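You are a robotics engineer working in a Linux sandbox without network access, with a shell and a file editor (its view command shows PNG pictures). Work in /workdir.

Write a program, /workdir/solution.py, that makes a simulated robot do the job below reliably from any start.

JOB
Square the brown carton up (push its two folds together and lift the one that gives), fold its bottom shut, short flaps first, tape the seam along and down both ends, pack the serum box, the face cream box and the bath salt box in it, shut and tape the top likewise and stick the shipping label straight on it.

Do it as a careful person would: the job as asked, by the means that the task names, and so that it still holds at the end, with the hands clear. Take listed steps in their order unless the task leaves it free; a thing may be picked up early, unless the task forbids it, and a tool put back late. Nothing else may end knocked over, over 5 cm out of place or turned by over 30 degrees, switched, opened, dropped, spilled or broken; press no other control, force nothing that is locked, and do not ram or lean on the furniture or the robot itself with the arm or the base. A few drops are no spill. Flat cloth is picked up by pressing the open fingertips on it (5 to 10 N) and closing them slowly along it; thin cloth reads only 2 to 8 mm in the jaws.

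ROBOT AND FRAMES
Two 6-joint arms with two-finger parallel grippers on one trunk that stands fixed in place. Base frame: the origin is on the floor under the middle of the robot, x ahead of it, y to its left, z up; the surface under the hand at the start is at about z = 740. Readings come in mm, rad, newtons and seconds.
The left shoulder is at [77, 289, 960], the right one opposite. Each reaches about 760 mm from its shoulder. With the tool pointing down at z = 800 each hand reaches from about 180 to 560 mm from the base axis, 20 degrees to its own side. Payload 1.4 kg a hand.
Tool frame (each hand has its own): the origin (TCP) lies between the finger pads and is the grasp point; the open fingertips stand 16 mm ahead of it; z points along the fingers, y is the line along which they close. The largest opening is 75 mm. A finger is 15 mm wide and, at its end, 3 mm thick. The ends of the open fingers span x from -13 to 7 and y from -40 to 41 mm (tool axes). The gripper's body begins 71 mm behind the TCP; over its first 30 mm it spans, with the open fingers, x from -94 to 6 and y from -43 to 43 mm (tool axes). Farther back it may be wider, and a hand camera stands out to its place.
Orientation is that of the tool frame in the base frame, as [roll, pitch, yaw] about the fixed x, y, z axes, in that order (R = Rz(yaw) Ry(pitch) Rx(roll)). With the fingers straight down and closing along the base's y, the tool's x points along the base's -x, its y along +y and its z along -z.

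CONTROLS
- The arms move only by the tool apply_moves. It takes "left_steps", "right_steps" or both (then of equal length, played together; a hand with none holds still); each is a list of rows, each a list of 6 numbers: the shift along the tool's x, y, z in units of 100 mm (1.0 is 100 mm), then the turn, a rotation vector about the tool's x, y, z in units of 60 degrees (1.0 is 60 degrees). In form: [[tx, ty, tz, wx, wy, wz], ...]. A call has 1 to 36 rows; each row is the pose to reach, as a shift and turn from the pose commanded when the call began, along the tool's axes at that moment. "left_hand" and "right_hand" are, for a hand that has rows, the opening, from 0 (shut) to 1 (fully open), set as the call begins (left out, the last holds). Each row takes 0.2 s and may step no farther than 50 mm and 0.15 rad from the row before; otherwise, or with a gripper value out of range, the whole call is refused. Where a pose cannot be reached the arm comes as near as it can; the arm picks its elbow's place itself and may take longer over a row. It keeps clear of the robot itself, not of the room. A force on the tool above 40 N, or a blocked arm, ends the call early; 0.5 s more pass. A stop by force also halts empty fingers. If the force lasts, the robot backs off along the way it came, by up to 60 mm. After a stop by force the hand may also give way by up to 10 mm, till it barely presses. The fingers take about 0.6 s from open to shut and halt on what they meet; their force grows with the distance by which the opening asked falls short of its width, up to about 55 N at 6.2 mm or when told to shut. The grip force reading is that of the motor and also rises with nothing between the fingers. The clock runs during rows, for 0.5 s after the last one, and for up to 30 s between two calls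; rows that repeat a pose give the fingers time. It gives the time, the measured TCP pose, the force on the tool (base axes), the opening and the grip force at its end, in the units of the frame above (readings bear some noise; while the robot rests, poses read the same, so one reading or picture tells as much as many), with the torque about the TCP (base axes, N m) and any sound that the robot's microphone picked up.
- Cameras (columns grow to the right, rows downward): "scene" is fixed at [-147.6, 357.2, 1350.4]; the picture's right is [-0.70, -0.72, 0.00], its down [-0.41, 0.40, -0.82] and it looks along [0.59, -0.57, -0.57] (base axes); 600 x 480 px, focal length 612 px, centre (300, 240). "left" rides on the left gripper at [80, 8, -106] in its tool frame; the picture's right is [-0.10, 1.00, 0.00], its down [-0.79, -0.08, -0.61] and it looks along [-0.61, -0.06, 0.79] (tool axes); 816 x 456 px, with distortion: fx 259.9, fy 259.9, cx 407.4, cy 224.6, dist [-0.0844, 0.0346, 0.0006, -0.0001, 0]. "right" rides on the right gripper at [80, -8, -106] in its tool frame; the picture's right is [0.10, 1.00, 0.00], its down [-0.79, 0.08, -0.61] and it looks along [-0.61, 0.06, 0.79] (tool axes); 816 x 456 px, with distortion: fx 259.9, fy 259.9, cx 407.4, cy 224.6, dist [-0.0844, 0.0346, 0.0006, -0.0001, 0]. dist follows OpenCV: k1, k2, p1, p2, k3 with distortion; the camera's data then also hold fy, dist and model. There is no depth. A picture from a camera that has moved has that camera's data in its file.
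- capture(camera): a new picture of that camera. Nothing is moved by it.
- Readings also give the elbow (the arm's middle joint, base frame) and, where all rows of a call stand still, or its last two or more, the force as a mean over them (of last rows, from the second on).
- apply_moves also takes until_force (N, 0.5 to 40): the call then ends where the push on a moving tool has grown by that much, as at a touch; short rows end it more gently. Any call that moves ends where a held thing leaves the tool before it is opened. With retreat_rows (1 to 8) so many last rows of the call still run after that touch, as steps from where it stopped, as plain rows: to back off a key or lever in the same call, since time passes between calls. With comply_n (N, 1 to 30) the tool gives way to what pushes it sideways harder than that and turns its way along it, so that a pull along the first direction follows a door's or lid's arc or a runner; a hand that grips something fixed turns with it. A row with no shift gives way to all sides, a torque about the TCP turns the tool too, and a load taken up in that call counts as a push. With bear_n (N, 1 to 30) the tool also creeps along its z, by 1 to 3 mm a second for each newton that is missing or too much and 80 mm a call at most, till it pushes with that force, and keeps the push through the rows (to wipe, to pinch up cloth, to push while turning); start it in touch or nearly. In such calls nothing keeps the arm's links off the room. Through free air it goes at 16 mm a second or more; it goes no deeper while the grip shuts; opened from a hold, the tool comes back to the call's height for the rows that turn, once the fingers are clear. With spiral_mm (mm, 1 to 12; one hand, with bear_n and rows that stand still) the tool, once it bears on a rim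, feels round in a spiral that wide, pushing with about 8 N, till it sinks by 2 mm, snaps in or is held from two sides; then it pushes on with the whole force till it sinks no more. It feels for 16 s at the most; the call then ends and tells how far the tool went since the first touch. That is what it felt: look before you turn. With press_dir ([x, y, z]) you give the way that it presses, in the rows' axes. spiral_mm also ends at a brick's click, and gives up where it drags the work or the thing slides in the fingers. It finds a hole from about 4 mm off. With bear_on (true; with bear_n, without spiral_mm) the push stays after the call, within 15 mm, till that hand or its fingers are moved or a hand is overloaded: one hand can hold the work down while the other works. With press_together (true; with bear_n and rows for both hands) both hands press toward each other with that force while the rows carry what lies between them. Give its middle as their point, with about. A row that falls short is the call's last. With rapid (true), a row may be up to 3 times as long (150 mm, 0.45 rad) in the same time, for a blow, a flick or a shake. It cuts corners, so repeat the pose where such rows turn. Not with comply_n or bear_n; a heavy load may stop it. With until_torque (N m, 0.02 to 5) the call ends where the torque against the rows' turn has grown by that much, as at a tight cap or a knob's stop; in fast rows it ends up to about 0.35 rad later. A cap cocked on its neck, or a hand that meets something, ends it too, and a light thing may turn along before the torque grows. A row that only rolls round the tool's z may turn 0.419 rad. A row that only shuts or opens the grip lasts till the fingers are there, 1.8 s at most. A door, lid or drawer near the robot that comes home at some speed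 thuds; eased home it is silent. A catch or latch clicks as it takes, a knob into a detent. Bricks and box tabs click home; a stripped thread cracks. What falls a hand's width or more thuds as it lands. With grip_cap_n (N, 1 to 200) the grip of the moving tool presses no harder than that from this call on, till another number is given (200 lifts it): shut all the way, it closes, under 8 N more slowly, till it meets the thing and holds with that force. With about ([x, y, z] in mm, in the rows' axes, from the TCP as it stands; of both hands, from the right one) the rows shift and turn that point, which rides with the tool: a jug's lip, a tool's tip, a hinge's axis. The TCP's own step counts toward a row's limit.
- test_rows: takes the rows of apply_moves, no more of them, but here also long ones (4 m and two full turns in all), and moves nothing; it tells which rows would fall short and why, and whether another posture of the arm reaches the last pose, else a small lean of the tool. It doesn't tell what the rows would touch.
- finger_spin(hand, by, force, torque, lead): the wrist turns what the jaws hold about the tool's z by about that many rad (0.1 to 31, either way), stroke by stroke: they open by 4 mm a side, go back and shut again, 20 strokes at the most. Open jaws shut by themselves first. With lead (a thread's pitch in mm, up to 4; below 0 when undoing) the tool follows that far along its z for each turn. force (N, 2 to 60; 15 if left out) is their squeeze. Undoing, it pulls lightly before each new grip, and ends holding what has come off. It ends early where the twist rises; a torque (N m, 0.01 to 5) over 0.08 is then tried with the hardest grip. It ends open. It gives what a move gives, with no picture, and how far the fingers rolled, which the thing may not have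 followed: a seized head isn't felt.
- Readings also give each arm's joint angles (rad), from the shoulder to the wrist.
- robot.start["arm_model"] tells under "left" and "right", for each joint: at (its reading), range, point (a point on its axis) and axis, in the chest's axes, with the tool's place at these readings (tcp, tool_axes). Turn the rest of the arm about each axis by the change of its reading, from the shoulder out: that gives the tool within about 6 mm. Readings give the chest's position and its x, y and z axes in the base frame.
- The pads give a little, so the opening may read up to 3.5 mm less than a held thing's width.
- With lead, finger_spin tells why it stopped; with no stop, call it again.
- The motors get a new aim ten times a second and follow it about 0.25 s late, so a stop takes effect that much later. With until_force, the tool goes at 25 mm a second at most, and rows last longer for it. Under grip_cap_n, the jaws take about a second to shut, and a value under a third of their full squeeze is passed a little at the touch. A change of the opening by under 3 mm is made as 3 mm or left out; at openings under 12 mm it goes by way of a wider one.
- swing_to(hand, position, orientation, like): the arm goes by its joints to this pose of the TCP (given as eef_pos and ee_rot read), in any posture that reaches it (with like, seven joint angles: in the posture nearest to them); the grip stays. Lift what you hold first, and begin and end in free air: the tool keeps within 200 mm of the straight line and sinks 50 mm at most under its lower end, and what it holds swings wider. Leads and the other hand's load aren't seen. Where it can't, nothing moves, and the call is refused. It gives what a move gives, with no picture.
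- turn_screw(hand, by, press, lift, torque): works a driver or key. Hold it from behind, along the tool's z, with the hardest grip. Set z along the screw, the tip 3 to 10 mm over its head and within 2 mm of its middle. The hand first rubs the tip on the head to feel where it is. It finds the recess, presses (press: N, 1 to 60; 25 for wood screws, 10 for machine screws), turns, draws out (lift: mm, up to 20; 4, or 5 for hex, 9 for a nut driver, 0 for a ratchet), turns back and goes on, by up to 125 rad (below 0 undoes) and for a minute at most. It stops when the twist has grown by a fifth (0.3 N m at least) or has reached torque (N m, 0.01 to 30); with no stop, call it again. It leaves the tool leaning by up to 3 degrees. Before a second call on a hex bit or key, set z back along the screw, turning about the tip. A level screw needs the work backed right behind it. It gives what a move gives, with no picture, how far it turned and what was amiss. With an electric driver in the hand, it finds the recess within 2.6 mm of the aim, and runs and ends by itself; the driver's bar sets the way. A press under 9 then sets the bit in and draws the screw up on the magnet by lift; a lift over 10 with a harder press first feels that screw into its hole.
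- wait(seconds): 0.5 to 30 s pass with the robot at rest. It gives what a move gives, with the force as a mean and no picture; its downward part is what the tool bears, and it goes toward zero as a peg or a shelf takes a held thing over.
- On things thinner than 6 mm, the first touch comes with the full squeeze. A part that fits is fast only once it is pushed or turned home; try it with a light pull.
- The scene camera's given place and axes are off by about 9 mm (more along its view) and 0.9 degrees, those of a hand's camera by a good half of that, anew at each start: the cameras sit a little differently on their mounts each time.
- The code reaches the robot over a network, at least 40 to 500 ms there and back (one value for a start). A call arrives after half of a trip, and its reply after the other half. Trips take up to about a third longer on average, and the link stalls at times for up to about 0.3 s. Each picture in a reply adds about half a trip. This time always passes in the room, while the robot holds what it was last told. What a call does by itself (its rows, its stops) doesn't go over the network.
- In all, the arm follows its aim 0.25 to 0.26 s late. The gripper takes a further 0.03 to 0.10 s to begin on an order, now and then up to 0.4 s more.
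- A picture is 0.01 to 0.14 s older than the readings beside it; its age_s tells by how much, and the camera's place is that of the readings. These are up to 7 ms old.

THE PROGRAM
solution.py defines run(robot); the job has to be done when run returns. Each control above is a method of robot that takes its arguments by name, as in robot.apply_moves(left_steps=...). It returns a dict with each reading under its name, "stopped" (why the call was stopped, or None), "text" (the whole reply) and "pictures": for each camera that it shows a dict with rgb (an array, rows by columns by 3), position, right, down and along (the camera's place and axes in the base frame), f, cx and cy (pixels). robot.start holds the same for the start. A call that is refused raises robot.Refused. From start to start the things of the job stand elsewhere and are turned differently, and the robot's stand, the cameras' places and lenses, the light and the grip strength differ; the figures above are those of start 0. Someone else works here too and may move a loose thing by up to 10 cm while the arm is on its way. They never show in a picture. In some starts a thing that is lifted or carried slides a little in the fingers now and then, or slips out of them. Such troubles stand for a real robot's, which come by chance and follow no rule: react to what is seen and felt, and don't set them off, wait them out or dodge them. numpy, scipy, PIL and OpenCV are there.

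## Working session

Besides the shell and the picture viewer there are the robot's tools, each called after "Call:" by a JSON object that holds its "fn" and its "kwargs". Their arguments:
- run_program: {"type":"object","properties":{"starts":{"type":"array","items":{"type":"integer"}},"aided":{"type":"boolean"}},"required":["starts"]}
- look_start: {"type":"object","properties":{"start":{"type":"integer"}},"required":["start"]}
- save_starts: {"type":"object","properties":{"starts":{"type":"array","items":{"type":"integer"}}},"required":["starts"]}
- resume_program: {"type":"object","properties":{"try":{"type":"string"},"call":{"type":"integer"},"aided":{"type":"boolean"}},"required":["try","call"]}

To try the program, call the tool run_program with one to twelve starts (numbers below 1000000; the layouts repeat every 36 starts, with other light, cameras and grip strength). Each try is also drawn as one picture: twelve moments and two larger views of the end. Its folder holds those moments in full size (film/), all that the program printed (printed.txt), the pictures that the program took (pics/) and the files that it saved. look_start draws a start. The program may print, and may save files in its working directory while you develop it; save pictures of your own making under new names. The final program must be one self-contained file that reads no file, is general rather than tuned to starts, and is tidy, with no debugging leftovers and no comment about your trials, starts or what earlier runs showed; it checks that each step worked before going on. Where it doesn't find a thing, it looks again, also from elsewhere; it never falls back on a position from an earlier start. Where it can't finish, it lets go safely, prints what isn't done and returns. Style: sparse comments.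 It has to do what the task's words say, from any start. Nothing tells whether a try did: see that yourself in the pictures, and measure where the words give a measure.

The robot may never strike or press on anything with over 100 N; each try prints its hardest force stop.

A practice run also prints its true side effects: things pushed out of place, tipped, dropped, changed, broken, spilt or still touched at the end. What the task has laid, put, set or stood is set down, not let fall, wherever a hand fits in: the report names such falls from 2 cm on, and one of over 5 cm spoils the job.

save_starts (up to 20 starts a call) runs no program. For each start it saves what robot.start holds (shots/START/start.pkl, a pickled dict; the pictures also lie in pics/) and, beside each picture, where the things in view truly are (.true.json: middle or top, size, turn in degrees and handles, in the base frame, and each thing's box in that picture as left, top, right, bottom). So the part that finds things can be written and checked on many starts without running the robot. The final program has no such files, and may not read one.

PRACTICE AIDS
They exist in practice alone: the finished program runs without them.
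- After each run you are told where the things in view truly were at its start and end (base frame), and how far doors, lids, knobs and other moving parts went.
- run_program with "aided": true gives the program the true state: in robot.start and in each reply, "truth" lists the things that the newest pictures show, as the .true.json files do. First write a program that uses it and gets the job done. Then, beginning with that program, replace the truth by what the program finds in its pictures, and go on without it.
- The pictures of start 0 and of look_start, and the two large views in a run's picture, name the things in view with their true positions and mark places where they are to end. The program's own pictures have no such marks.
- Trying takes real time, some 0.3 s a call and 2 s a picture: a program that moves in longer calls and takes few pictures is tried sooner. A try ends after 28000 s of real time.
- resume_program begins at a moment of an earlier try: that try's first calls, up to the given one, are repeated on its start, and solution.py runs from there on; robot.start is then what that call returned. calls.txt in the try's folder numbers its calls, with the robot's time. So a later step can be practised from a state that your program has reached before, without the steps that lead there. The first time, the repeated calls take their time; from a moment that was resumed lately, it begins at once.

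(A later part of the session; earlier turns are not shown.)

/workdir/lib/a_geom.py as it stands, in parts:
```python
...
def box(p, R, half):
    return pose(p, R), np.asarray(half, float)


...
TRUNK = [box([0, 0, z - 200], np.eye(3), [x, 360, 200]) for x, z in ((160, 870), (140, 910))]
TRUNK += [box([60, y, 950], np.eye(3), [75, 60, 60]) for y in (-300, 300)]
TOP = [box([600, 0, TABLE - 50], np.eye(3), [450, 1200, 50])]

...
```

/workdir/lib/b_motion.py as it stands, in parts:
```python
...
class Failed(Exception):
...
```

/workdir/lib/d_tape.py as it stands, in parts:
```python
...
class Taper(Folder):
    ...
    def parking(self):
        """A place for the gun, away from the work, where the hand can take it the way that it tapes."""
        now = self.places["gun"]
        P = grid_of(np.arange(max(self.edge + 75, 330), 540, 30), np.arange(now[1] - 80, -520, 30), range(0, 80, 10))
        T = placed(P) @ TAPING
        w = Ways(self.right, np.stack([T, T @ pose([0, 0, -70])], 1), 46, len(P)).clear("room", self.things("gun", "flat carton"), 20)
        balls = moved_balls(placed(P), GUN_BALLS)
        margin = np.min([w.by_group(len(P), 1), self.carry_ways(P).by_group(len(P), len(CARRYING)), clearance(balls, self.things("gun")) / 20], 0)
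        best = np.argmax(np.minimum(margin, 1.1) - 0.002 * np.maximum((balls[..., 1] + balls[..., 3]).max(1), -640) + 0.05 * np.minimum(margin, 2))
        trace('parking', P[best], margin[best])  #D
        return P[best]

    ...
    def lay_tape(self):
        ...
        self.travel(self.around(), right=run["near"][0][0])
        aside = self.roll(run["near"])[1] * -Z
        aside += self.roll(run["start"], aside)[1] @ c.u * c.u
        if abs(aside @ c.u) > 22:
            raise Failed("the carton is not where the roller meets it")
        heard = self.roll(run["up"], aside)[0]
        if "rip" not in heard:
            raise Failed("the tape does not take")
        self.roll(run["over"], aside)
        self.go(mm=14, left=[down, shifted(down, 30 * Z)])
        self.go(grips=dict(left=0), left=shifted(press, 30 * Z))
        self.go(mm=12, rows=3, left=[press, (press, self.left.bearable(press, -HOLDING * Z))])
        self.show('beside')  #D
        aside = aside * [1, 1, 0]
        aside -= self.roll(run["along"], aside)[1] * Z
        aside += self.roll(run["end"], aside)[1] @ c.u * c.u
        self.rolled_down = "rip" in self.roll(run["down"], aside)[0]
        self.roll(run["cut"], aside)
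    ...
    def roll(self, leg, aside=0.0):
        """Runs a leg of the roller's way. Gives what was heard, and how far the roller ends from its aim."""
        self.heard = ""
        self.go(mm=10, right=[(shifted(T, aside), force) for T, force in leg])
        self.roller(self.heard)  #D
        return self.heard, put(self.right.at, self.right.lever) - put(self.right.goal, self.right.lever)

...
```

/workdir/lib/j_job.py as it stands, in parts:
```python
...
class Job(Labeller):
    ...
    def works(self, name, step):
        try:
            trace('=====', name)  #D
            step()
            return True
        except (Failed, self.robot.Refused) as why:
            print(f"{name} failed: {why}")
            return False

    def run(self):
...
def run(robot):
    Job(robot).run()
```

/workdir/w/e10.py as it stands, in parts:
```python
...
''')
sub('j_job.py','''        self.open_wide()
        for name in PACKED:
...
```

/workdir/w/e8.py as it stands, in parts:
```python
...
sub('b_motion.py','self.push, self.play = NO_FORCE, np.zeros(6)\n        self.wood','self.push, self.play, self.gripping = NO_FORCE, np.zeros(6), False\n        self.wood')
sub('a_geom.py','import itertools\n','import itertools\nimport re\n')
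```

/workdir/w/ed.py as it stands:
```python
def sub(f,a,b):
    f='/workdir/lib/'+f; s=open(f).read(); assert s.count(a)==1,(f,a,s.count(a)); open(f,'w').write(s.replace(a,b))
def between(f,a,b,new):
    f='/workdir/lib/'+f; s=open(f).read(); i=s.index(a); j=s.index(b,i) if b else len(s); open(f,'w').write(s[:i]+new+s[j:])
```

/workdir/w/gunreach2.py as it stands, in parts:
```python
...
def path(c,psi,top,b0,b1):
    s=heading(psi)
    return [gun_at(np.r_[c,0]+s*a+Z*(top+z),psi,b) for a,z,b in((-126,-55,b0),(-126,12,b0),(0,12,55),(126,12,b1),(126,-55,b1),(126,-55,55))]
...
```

```bash
cd /workdir; cat lib/b4_carton.py; cat lib/dev.py
```

```text
from b3_find import *


# ---------------------------------------------------------------- the carton

ON_FLAPS, ON_BOTTOM = TABLE + 177, TABLE + 103


class Carton:
    """The carton standing on the table. Its upper flaps are L, R (short) and F, B (long); 0 is upright, 90 shut."""

    period, patches, faint = 180, (), 0.42
    spread = np.array([20.0, 20, 10, 3, 8, 8, 8, 8])

    def __init__(self, place, rim, **angles):
        self.rim, self.state = rim, np.r_[place[:3], 0.0, [angles.get(k, 0.0) for k in "LRFB"]]

    @property
    def state(self):
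        return np.r_[self.centre, self.yaw, self.shear, [self.angle[k] for k in "LRFB"]]

    @state.setter
    def state(self, p):
        self.centre, self.yaw, self.shear, self.angle = np.array(p[:2], float), p[2], p[3], dict(zip("LRFB", p[4:]))
        self.u, self.v, self.across = heading(self.yaw), heading(self.yaw + 90), heading(self.yaw + 90 - self.shear)

    def at(self, state):
        other = copy.copy(self)
        other.state = state
        return other

    def variants(self):
        """The carton as it may be if the last step has gone otherwise."""
        usual = np.array([(0, 0, -6, -6), (90, 90, -10, -10), (90, 90, -10, 42), (90, 90, 42, 42)])
        leaning = [self.at(np.r_[self.state[:3], shear, self.state[4:]]) for shear in (0, 13) if self.rim == ON_FLAPS and abs(shear - self.shear) > 6]
        return leaning + [self.at(np.r_[self.state[:3], 0, angles]) for angles in usual if np.abs(angles - self.state[4:]).sum() > 40]

    def merit(self, views):
        """What speaks for this state, apart from its edges."""
        return 0.0

    def point(self, u, v, up=0.0):
        return np.r_[self.centre, self.rim + up] + u * self.u + v * self.v

    def hinge(self, name):
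        """Middle of the hinge, the way out, and half the hinge's length."""
        sign = 1 if name in "RB" else -1
        if name in "LR":
            return self.point(111.7 * sign, 0, -4), sign * heading(self.yaw - self.shear), 73
        return self.point(0, 0) + 76.7 * sign * self.across, sign * self.v, 110

    def flap_axes(self, name, angle):
        """Direction from the hinge to the free edge, and the outer normal."""
        out, a = self.hinge(name)[1], np.radians(np.asarray(angle, float))[..., None]
        return np.cos(a) * Z - np.sin(a) * out, np.cos(a) * out + np.sin(a) * Z

    def flap(self, name, angle=None):
        at, _, half = self.hinge(name)
        d, n = self.flap_axes(name, self.angle[name] if angle is None else angle)
        return box(at + 37.5 * d, frame(n, d), [37.5, half, 2])

    def flap_grasp(self, name, angle, along, radius, skew, flip):
        """Tool poses that pinch a flap; at a skew of 0 they come over its edge, at -90 from its end at L or F."""
        (d, n), s, side = self.flap_axes(name, angle), np.radians(skew)[:, None], self.u if name in "FB" else self.across
        z = -np.cos(s) * d - np.sin(s) * side
        at = self.hinge(name)[0] + np.multiply.outer(along, side) + np.multiply.outer(radius, d)
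        return pose(at, frame(z, flip[:, None] * np.cross(n, z)))

    def wall(self, name):
        at, out, half = self.hinge(name)
        height = (at[2] - TABLE) / 2
        return box(at - height * Z, frame(out, Z), [height, half + 2, 2])

    def parts(self, but=""):
        return [self.wall(k) for k in "LRFB"] + [self.flap(k) for k in "LRFB" if k not in but]

    def bulk(self):
        top = self.rim + 75 * max(np.cos(np.radians(min(self.angle[k], 90))) for k in "LRFB")
        return [box(np.r_[self.centre, (top + TABLE) / 2], rot(Z, self.yaw), [113.5, 78.5, (top - TABLE) / 2])] + \
            [self.flap(k) for k in "LRFB" if self.angle[k] < -4]

    def flap_edges(self, name, angle):
        at, out, half = self.hinge(name)
        d, n = self.flap_axes(name, angle)
        a, b = (at + 0.5 * n + s * (half - 2) * np.cross(Z, out) for s in (-1, 1))
        return [[a + 76 * d, b + 76 * d], [a + 6 * d, a + 76 * d], [b + 6 * d, b + 76 * d], [a + out, b + out]]

    def model(self, p):
        c = self.at(p)
        edges = [edge for k in "LRFB" for edge in c.flap_edges(k, c.angle[k])[:3 + (self.angle[k] > 25)]]
        feet = np.array([c.point(0, 0, TABLE + 1 - c.rim) + 113 * a * c.u + 78 * b * c.across for a, b in ((1, 1), (1, -1), (-1, -1), (-1, 1))])
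        return np.r_[edges, loop(feet), np.stack([feet, feet + (c.rim - TABLE - 4) * Z], 1)], c.parts()


class Sealed(Carton):
    """The standing carton with its upper flaps taped shut."""

    faint = 0.2

    def __init__(self, place, rim):
        super().__init__(place, rim, **dict.fromkeys("LRFB", 90.0))

    def variants(self):
        return []

    def model(self, p):
        edges, solid = block(-113, 113, -78, 78, 1, self.rim - TABLE + 1)
        return carried(placed(p), edges, [solid])

    def merit(self, views):
        return 0.25 * np.nan_to_num(self.tape_shares(views)[0])

    def tape_shares(self, views):
        """How much of the seam, and of the end walls below it, shows the tape's colour; nan where they are not seen."""
        lines = [[self.point(u, 0, 1) for u in range(-100, 101, 10)]]
        lines += [[self.point(114 * s, 0, -down) for down in range(10, 41, 6)] for s in (-1, 1)]
        shares = []
        for line in lines:
            P, marks = np.array(line)[:, None] + np.array([-62, -50, -6, 0, 6, 50, 62])[:, None] * self.v, []
            for v in views:
                seen, blue = v.shows(P, self.model(self.state)[1]).all(1), v.colours(v.project(P)) @ [-1, 0, 1]
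                if np.linalg.norm(v.project(P[0, 3]) - v.project(P[-1, 3])) > 7:
                    marks += list(np.sort(blue[seen][:, [0, 1, 5, 6]])[:, 1] - blue[seen, 2:5].mean(1) > 0.07)
            shares.append(np.mean(marks) if len(marks) > 3 else np.nan)
        return np.array(shares)


class Lying(Carton):
    """The carton on its wall F, with its upper flaps toward the robot. Its centre is that of this wall."""

    def variants(self):
        return [self.at(np.r_[self.state[:3], shear, 0, 0, 0, 0]) for shear in (0, 18, 36, 54) if self.rim == ON_FLAPS and abs(shear - self.shear) > 8]

    def bulk(self):
        depth = self.rim - TABLE - 50.5
        lean = 78 * np.sin(np.radians(self.shear))
        return [box(np.r_[self.centre, TABLE + 79] + (depth - 126) / 2 * self.v + lean * self.u, rot(Z, self.yaw),
                    [113.5 + abs(lean), (depth + 126) / 2, 79])]

    def model(self, p):
        laid = pose(78.5 * heading(90 - p[3])[[0, 2, 1]], rot(X, 90)) @ pose([0, 0, 50.5 - self.rim])
        return carried(placed(p) @ laid, *super().model(np.r_[0, 0, 0, p[3:]]))


def support(views, edges, solids, others):
    """How much the pictures speak for each of several sets of edges, which are cut up alike."""
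    counts = pieces(edges[0])[2]
    P, D = (np.concatenate(part) for part in zip(*(pieces(e, counts)[:2] for e in edges)))
    total = np.zeros(len(P))
    for v in views:
        seen = v.shows(P, others, solids)
        if seen.any():
            at, normal, worth = v.edges_near(P[seen], D[seen], 5)
            miss = dot(v.project(P[seen]) - at, normal) * np.linalg.norm(P[seen] - v.eye, axis=1) / v.K[0, 0]
            total[seen] += np.clip((worth - Carton.faint) / 0.45, 0, 1) * np.exp(-0.5 * (miss / 3) ** 2) - 0.27
    return total.reshape(len(edges), -1).sum(1)


def follow(views, carton, span, turn, others=()):
    """The carton as the pictures show it near its last state, the share of its edges that was found, and their number."""
    refit = lambda c, p, *reaches: fit(views, c.model, p, c.spread, others, reaches, c.faint)
    last, angles = carton.state, np.arange(-34.0, 112, 2)
    starts = [last] + [p for p, _ in search(views, carton, last, span, turn)]
    carton = carton.at(max((refit(carton, p, 12, 8, 5) for p in starts), key=lambda f: f[1] + carton.at(f[0]).merit(views))[0])
    for k in "FBLR" if type(carton) is Carton else "":
        worth = support(views, np.array([carton.flap_edges(k, a)[:3] for a in angles]), carton.parts(k), others)
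        carton.angle[k] = angles[np.argmax(worth - np.minimum(0.1 * np.abs(angles - last[4 + "LRFB".index(k)]), 3))]
    p, share, count = refit(carton, carton.state, 8, 6, 5, 3.5)
    return carton.at(p), share + 0.5 * carton.at(p).merit(views), count
"""Development-only helpers: logging, truth comparison, dry runs."""
import sys, pickle, time, os, zlib
sys.path.insert(0,'/workdir/w')
from j_job import *
np.set_printoptions(precision=1,suppress=True,linewidth=200)
TRUE={"flat carton":("brown carton",0),"gun":("red tape gun",0),"label":("shipping label",90),**{n:(n,0) for n in SIZES}}
R1=lambda x: np.round(np.asarray(x,float),1).tolist()
R0=lambda x: np.round(np.asarray(x,float)).astype(int).tolist()
class Dev(Job):
    fallback=False; n=0; t=0; G=np.eye(4); truth={}; nview=0
    def __init__(s,robot):
        super().__init__(robot); s.all_truth={t['name']:t for t in robot.start.get('truth',[])}; s.t0=time.time()
    def logged(s,step=None):
        out,sys.stdout=sys.stdout,open('log.txt','w',buffering=1)
        try: (step or s.run)()
        except BaseException:
            import traceback; print(traceback.format_exc())
        finally: sys.stdout=out
        L=[l for l in open('log.txt').read().split('\n') if any(k in l for k in ('failed','RETRY','MOVED','AGAIN','done','Error'))]
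        print(f'calls {s.n} t {s.t} truth used',open('log.txt').read().count('TRUTH USED'),*[l.strip()[:70] for l in L[-5:]],sep=' | ')
    def resume(s,state):
        s.__dict__.update(pickle.load(open('/workdir/runs/'+state+'.pkl','rb'))); s.n=int(state.split('state')[1])
        s.robot.start['pictures']=pickle.load(open('/workdir/shots/%d/start.pkl'%(int(re.search(r'start(\d+)',state)[1])%36),'rb'))['pictures']
        for a in s.arms.values(): a.__dict__.setdefault('gripping',False)
        return s
    def call(s,name,**args):
        r=super().call(name,**args); s.n+=1; s.t=r.get('t',s.t)
        if r.get('truth'): s.truth={**s.truth,**{t['name']:t for t in r['truth']}}; s.all_truth.update(s.truth)
        extra=[l for l in r['text'].split('\n') if l and not l.startswith(('left_','right_','chest','t:','stops so far','stopped')) and 'allow a turn' not in l and name!='capture']
        extra=[e for e in extra if not e.startswith('heard: rip')]
        if r['stopped'] or extra: print('   #',s.n,r['stopped'] or '',*[e[:160] for e in extra],flush=True)
        return r
    def works(s,name,step):
        print(f'[{s.n}] t={s.t} real={time.time()-s.t0:.0f} cpu={time.process_time():.0f}',end=''); s.save(); return super().works(name,step)
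    def save(s):
        if not isinstance(s,Dry): pickle.dump({k:v for k,v in s.__dict__.items() if k not in('robot',)},open(f'state{s.n}.pkl','wb'))
    def look(s,*hands):
        s.truth={}; return super().look(*hands)
    def log(s,kind,views,**more):
        V=[]
        for v in views:
            d=copy.copy(v.__dict__); d['png']=cv2.imencode('.png',d.pop('rgb'))[1]; d.pop('log'); d.pop('free'); V.append(d)
        pickle.dump(dict(kind=kind,views=V,truth=s.truth,G=s.G,things=s.things(),places=s.places,carton=s.carton,**more),open(f'log{s.n}_{kind}.pkl','wb')); s.save()
    def true_place(s,name,truth=None):
        n,d=TRUE[name]; t=(truth or s.truth).get(n)
        if t: return np.r_[put(s.G,t['centre'])[:2],t['yaw']+d+bearing(s.G[:,0])]
    def surveyed(s,found,views):
        N=[n for n in found if s.true_place(n,s.all_truth) is not None and n!='gun' and is_sure(n,*found[n][1:])]
        if len(N)>1:
            A=np.array([s.true_place(n,s.all_truth)[:2] for n in N]); B=np.array([found[n][0][:2] for n in N]); a,b=A-A.mean(0),B-B.mean(0)
            th=np.degrees(np.arctan2((a[:,0]*b[:,1]-a[:,1]*b[:,0]).sum(),(a*b).sum()))
            s.G=pose(np.r_[B.mean(0),0],rot(Z,th))@pose(np.r_[-A.mean(0),0]); print('    gauge',R0(B.mean(0)-A.mean(0)),R1(th),'edge',s.edge)
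        for n,f in found.items():
            t=s.true_place(n,s.all_truth); print('   ',n,R0(f[0]),None if t is None else R1(np.r_[(f[0]-t)[:2],wrap(f[0][2]-t[2],SHAPES[n].period)]),np.round(f[1:],2).tolist())
        s.truth=s.all_truth; s.log('survey',views,edge=s.edge,clutter=s.clutter)
    def spotted(s,name,views,span,turn,p,marks,close=False):
        t=s.true_place(name); s.log('spot',views,name=name,span=span,turn=turn,p=p,marks=marks,true=t); e=None
        if t is not None: e=np.r_[(p-t)[:2],wrap(p[2]-t[2],SHAPES[name].period)]
        print(f'[{s.n}] spot',name,span,R0(p),'err',None if e is None else R0(e),np.round(marks,2).tolist(),flush=True)
        if s.fallback and not close and e is not None and (np.abs(e*[1,1,2]).max()>14 or not is_sure(name,*marks)) and np.abs(t-s.places[name])[:2].max()<span:
            print('    TRUTH USED'); return p-e,(1,99,1)
        return p,marks
    def true_carton(s,c=None):
        c=c or s.carton; T=s.truth; end='bottom' if c.rim>900 else 'top'
        fl={k:T.get(f'brown carton {k} {end} flap') for k in('left','right','front','back')}; fl={k:t for k,t in fl.items() if t}
        lg=[k for k in('front','back') if k in fl]; sh=[k for k in('left','right') if k in fl]
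        if not lg or not sh or len(lg)+len(sh)<3: return None
        piv={k:put(s.G,t['pivot']) for k,t in fl.items()}; ax={k:spun(s.G,t['axis']) for k,t in fl.items()}
        mid=np.mean([piv[k] for k in (lg if len(lg)==2 else sh)],0)
        u=unit(piv['left']-piv['right']) if len(sh)==2 else unit(ax[lg[0]]); u=u*np.sign(u@c.u); yaw=bearing(u); v=heading(yaw+90)
        lying=abs(ax[sh[0]][2])>.3; up=Z if lying else v
        w=unit(piv['front']-piv['back']) if len(lg)==2 else unit(ax[sh[0]]); w=w*np.sign(w@up); shear=np.degrees(np.arcsin(w@u))
        ang=dict(c.angle)
        for k in sh: ang['R' if (piv[k]-mid)@u>0 else 'L']=fl[k]['now']
        for k in lg: ang['B' if (piv[k]-mid)@up>0 else 'F']=fl[k]['now']
        if lying!=isinstance(c,Lying): print('    TRUE lying',lying); return None
        if lying: mid=mid+(50.5 if len(lg)==2 else 46.5)*v-76.7*w
        elif abs(mid[2]-c.rim)>12: print('    TRUE rim',mid[2]); return None
        return np.r_[mid[:2],yaw,shear,[ang[k] for k in 'LRFB']]
    def tracked(s,views,span,turn,fits):
        c,share,count=max(fits,key=lambda f:f[1]); p=c.state; t=s.true_carton(c); k=c
        for k in [f[0] for f in fits if t is None and type(f[0])!=type(c)][:1]: t=s.true_carton(k)
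        s.log('track',views,span=span,turn=turn,p=p,marks=(share,count),true=t,found=c,kind_true=k)
        print(f'[{s.n}] t={s.t} track',type(c).__name__,R0(p),'err',None if t is None else R0(p-t),round(share,2),count,len(fits),flush=True)
        if s.fallback and t is not None and (np.abs((p-t)*[1,1,2,2,.6,.6,.7,.7]).max()>14 or k is not c):
            print('    TRUTH USED'); return k.at(t),1,99
        return c,share,count
    def tape_seen(s,views,seam,ends):
        print(f'[{s.n}] TAPE',np.round([seam,*ends],2).tolist(),flush=True); s.log('tape',views,p=s.carton.state,true=None)
    def confirmed(s,views,p,share,count):
< truncated lines 260-276 >
...:
        s.n+=1
        if name=='apply_moves':
            k=max(len(v) for kk,v in args.items() if kk.endswith('_steps')); s.t=round(s.t+k*.2+.9,1)
            for a in s.arms.values():
                a.q=a.aim; a.opening=a.width
            if s.right.width==0 and s.fake: s.right.opening=s.fake
            if s.left.width==0 and s.fake: s.left.opening=s.fake
        return {'stopped':None,'text':'heard: rip, snap','pictures':{}}
    fake=0
    def pick(s,hand,name,grasp): s.fake=SIZES[name][1]; super().pick(hand,name,grasp); s.fake=0
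    def lead_flaps(s,p): s.fake=3; super().lead_flaps(p); s.fake=0
    def take_gun(s,*g): s.fake=22; super().take_gun(*g); s.fake=0
    def look(s,*hands): s.t+=.5*len(hands); s.nview+=len(hands); return []
    def spot(s,*a,**k): return True
    def glimpse(s,n,*h): s.look(*h); return True
    def track(s,*o,**k): s.sight(corners(*s.carton.bulk()[0],22),**k)
    def check_tape(s): s.track(rise=50,swings=(0,100)); s.taped=True; d=(s.right.goal@s.right.mount)[:3,3]-s.carton.point(0,0); print('    eye',R0([d@s.carton.u,d@s.carton.v,d[2]]))
    def track_squared(s): s.track()
    def approach_carton(s,go,hands): go(); s.look(*hands)
    def find_label(s): s.sight(corners(*s.carton.bulk()[0],0),rise=70); s.label_place=np.r_[s.carton.point(0,37)[:2],s.carton.yaw]
    def show(s,tag=''): pass
    def roller(s,tag): pass
    def survey(s):
        D=pickle.load(open(f'/workdir/w/layout{s.layout}.pkl','rb')); s.places=dict(D['T']); s.edge=D['edge']; s.clutter=D['cl']+[box([500,{0:-944,1:-854,9:-794,17:-896,30:-797,32:-860}.get(int(s.layout),-980)-100,900],np.eye(3),[800,100,700])]
        s.places['label'][2]=wrap(s.places['label'][2],180)
        s.travel(UNSEEN,**{h:fk(h,SURVEY[-1]) for h in HANDS})
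    def curve(s,*a,**k):
        Q,short=super().curve(*a,**k)
        if short>8: print('    CURVE short',round(float(short)),sys._getframe(2).f_code.co_name,sys._getframe(3).f_code.co_name,sys._getframe(4).f_code.co_name)
        return Q,short
if __name__=='__main__':
    for k in sys.argv[1:]:
        print('######## layout',k); j=Dry(Stub()); j.layout=k; j.run(); print('views',j.nview,'calls',j.n,'t',j.t)
```

```bash
cd /workdir; python - <<'E'
import sys; sys.path.insert(0,'w')
from ed import *
sub('d_tape.py',"np.arange(now[1] - 80, -520, 30)","np.arange(min(now[1] - 80, -620), -520, 30)")
sub('d_tape.py','''        self.roll(run["over"], aside)
''','''        if "rip" not in self.roll(run["over"], aside)[0]:
            raise Failed("the tape does not follow")
''')
sub('a_geom.py',"""for y in (-300, 300)]
""","""for y in (-300, 300)] + [box([-100, 0, 1100], np.eye(3), [110, 190, 400])]
""")
sub('j_job.py',"except (Failed, self.robot.Refused) as why:\n","except Exception as why:\n            import traceback; isinstance(why, Failed) or print(traceback.format_exc())  #D\n")
E
grep -nE "held thing|thud|slid" runs/09[23]_*/log.txt runs/089_*/log.txt | cut -c1-200 | sed 's/runs.//; s/.log.txt//' | head -80
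```

```text
092_start0:23:   # 45 stopped in row 1 (right hand): the held thing left the tool; the commanded pose is now the measured one
092_start0:24:    RETRY stopped in row 1 (right hand): the held thing left the tool; the commanded pose is now the measured one
092_start0:76:   # 130 stopped in row 1 (right hand): the held thing left the tool; the commanded pose is now the measured one
092_start0:203:   # 340 stopped in row 1 (right hand): the held thing left the tool; the commanded pose is now the measured one
092_start0:204:    RETRY stopped in row 1 (right hand): the held thing left the tool; the commanded pose is now the measured one
092_start0:244:   # 406 stopped in row 1 (right hand): the held thing left the tool; the commanded pose is now the measured one
092_start17:71:   # 127 stopped in row 5 (right hand): the held thing left the tool; the commanded pose is now the measured one
092_start17:72:    RETRY stopped in row 5 (right hand): the held thing left the tool; the commanded pose is now the measured one
092_start17:257:   # 424 stopped in row 5 (right hand): the held thing left the tool; the commanded pose is now the measured one
092_start17:258:    RETRY stopped in row 5 (right hand): the held thing left the tool; the commanded pose is now the measured one
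092_start23:71:   # 123 stopped in row 1 (right hand): the held thing left the tool; the commanded pose is now the measured one
092_start32:23:   # 45 stopped in row 1 (left hand): the held thing left the tool; the commanded pose is now the measured one
092_start32:24:    RETRY stopped in row 1 (left hand): the held thing left the tool; the commanded pose is now the measured one
092_start32:32:   # 59 stopped in row 1 (left hand): the held thing left the tool; the commanded pose is now the measured one
092_start32:33:    RETRY stopped in row 1 (left hand): the held thing left the tool; the commanded pose is now the measured one
092_start32:92:   # 159 stopped in row 1 (right hand): the held thing left the tool; the commanded pose is now the measured one
092_start32:93:   # 160 stopped (left hand): the held thing left the tool; the commanded pose is now the measured one
092_start4:69:   # 120 stopped in row 1 (right hand): the held thing left the tool; the commanded pose is now the measured one
092_start4:151:   # 264 stopped in row 5 (right hand): the held thing left the tool; the commanded pose is now the measured one
092_start4:152:    RETRY stopped in row 5 (right hand): the held thing left the tool; the commanded pose is now the measured one
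093_start23:214:   # 339 stopped in row 1 (left hand): the held thing left the tool; the commanded pose is now the measured one
093_start42:178:   # 278 stopped in row 2 (right hand): the held thing left the tool; the commanded pose is now the measured one
093_start42:205:   # 323 stopped in row 21 (right hand): the held thing left the tool; the commanded pose is now the measured one heard: thud
093_start42:206:    RETRY stopped in row 21 (right hand): the held thing left the tool; the commanded pose is now the measured one
093_start52:175:   # 284 stopped in row 2 (left hand): the held thing left the tool; the commanded pose is now the measured one
093_start58:168:   # 274 stopped in row 2 (left hand): the held thing left the tool; the commanded pose is now the measured one
093_start58:169:    RETRY stopped in row 2 (left hand): the held thing left the tool; the commanded pose is now the measured one
093_start58:196:   # 317 stopped in row 1 (left hand): the held thing left the tool; the commanded pose is now the measured one
089_start0:14:   # 33 stopped in row 5 (right hand): the held thing left the tool; the commanded pose is now the measured one
089_start0:15:    RETRY stopped in row 5 (right hand): the held thing left the tool; the commanded pose is now the measured one
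089_start0:29:   # 57 stopped in row 3 (right hand): the held thing left the tool; the commanded pose is now the measured one
089_start0:30:   # 58 stopped (right hand): the held thing left the tool; the commanded pose is now the measured one
089_start0:31:    RETRY stopped in row 3 (right hand): the held thing left the tool; the commanded pose is now the measured one
089_start11:168:   # 263 stopped in row 1 (left hand): the held thing left the tool; the commanded pose is now the measured one
089_start14:243:   # 382  heard: crack, thud, thud
089_start17:233:   # 369 stopped in row 1 (right hand): the held thing left the tool; the commanded pose is now the measured one
089_start30:49:   # 88 stopped in row 21 (right hand): the force on the tool passed its limit at 46 N (the readings are from after the stop); the commanded pose is now the measured one he
089_start32:93:   # 160 stopped in row 1 (left hand): the held thing left the tool; the commanded pose is now the measured one
089_start6:88:   # 148 stopped in row 1 (right hand): the held thing left the tool; the commanded pose is now the measured one
089_start6:192:   # 299 stopped in row 2 (left hand): the held thing left the tool; the commanded pose is now the measured one
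089_start6:193:    RETRY stopped in row 2 (left hand): the held thing left the tool; the commanded pose is now the measured one
089_start9:77:   # 128 stopped in row 1 (right hand): the held thing left the tool; the commanded pose is now the measured one
089_start9:229:   # 359 stopped in row 1 (right hand): the held thing left the tool; the commanded pose is now the measured one
089_start9:293:   # 446  heard: thud, thud
```

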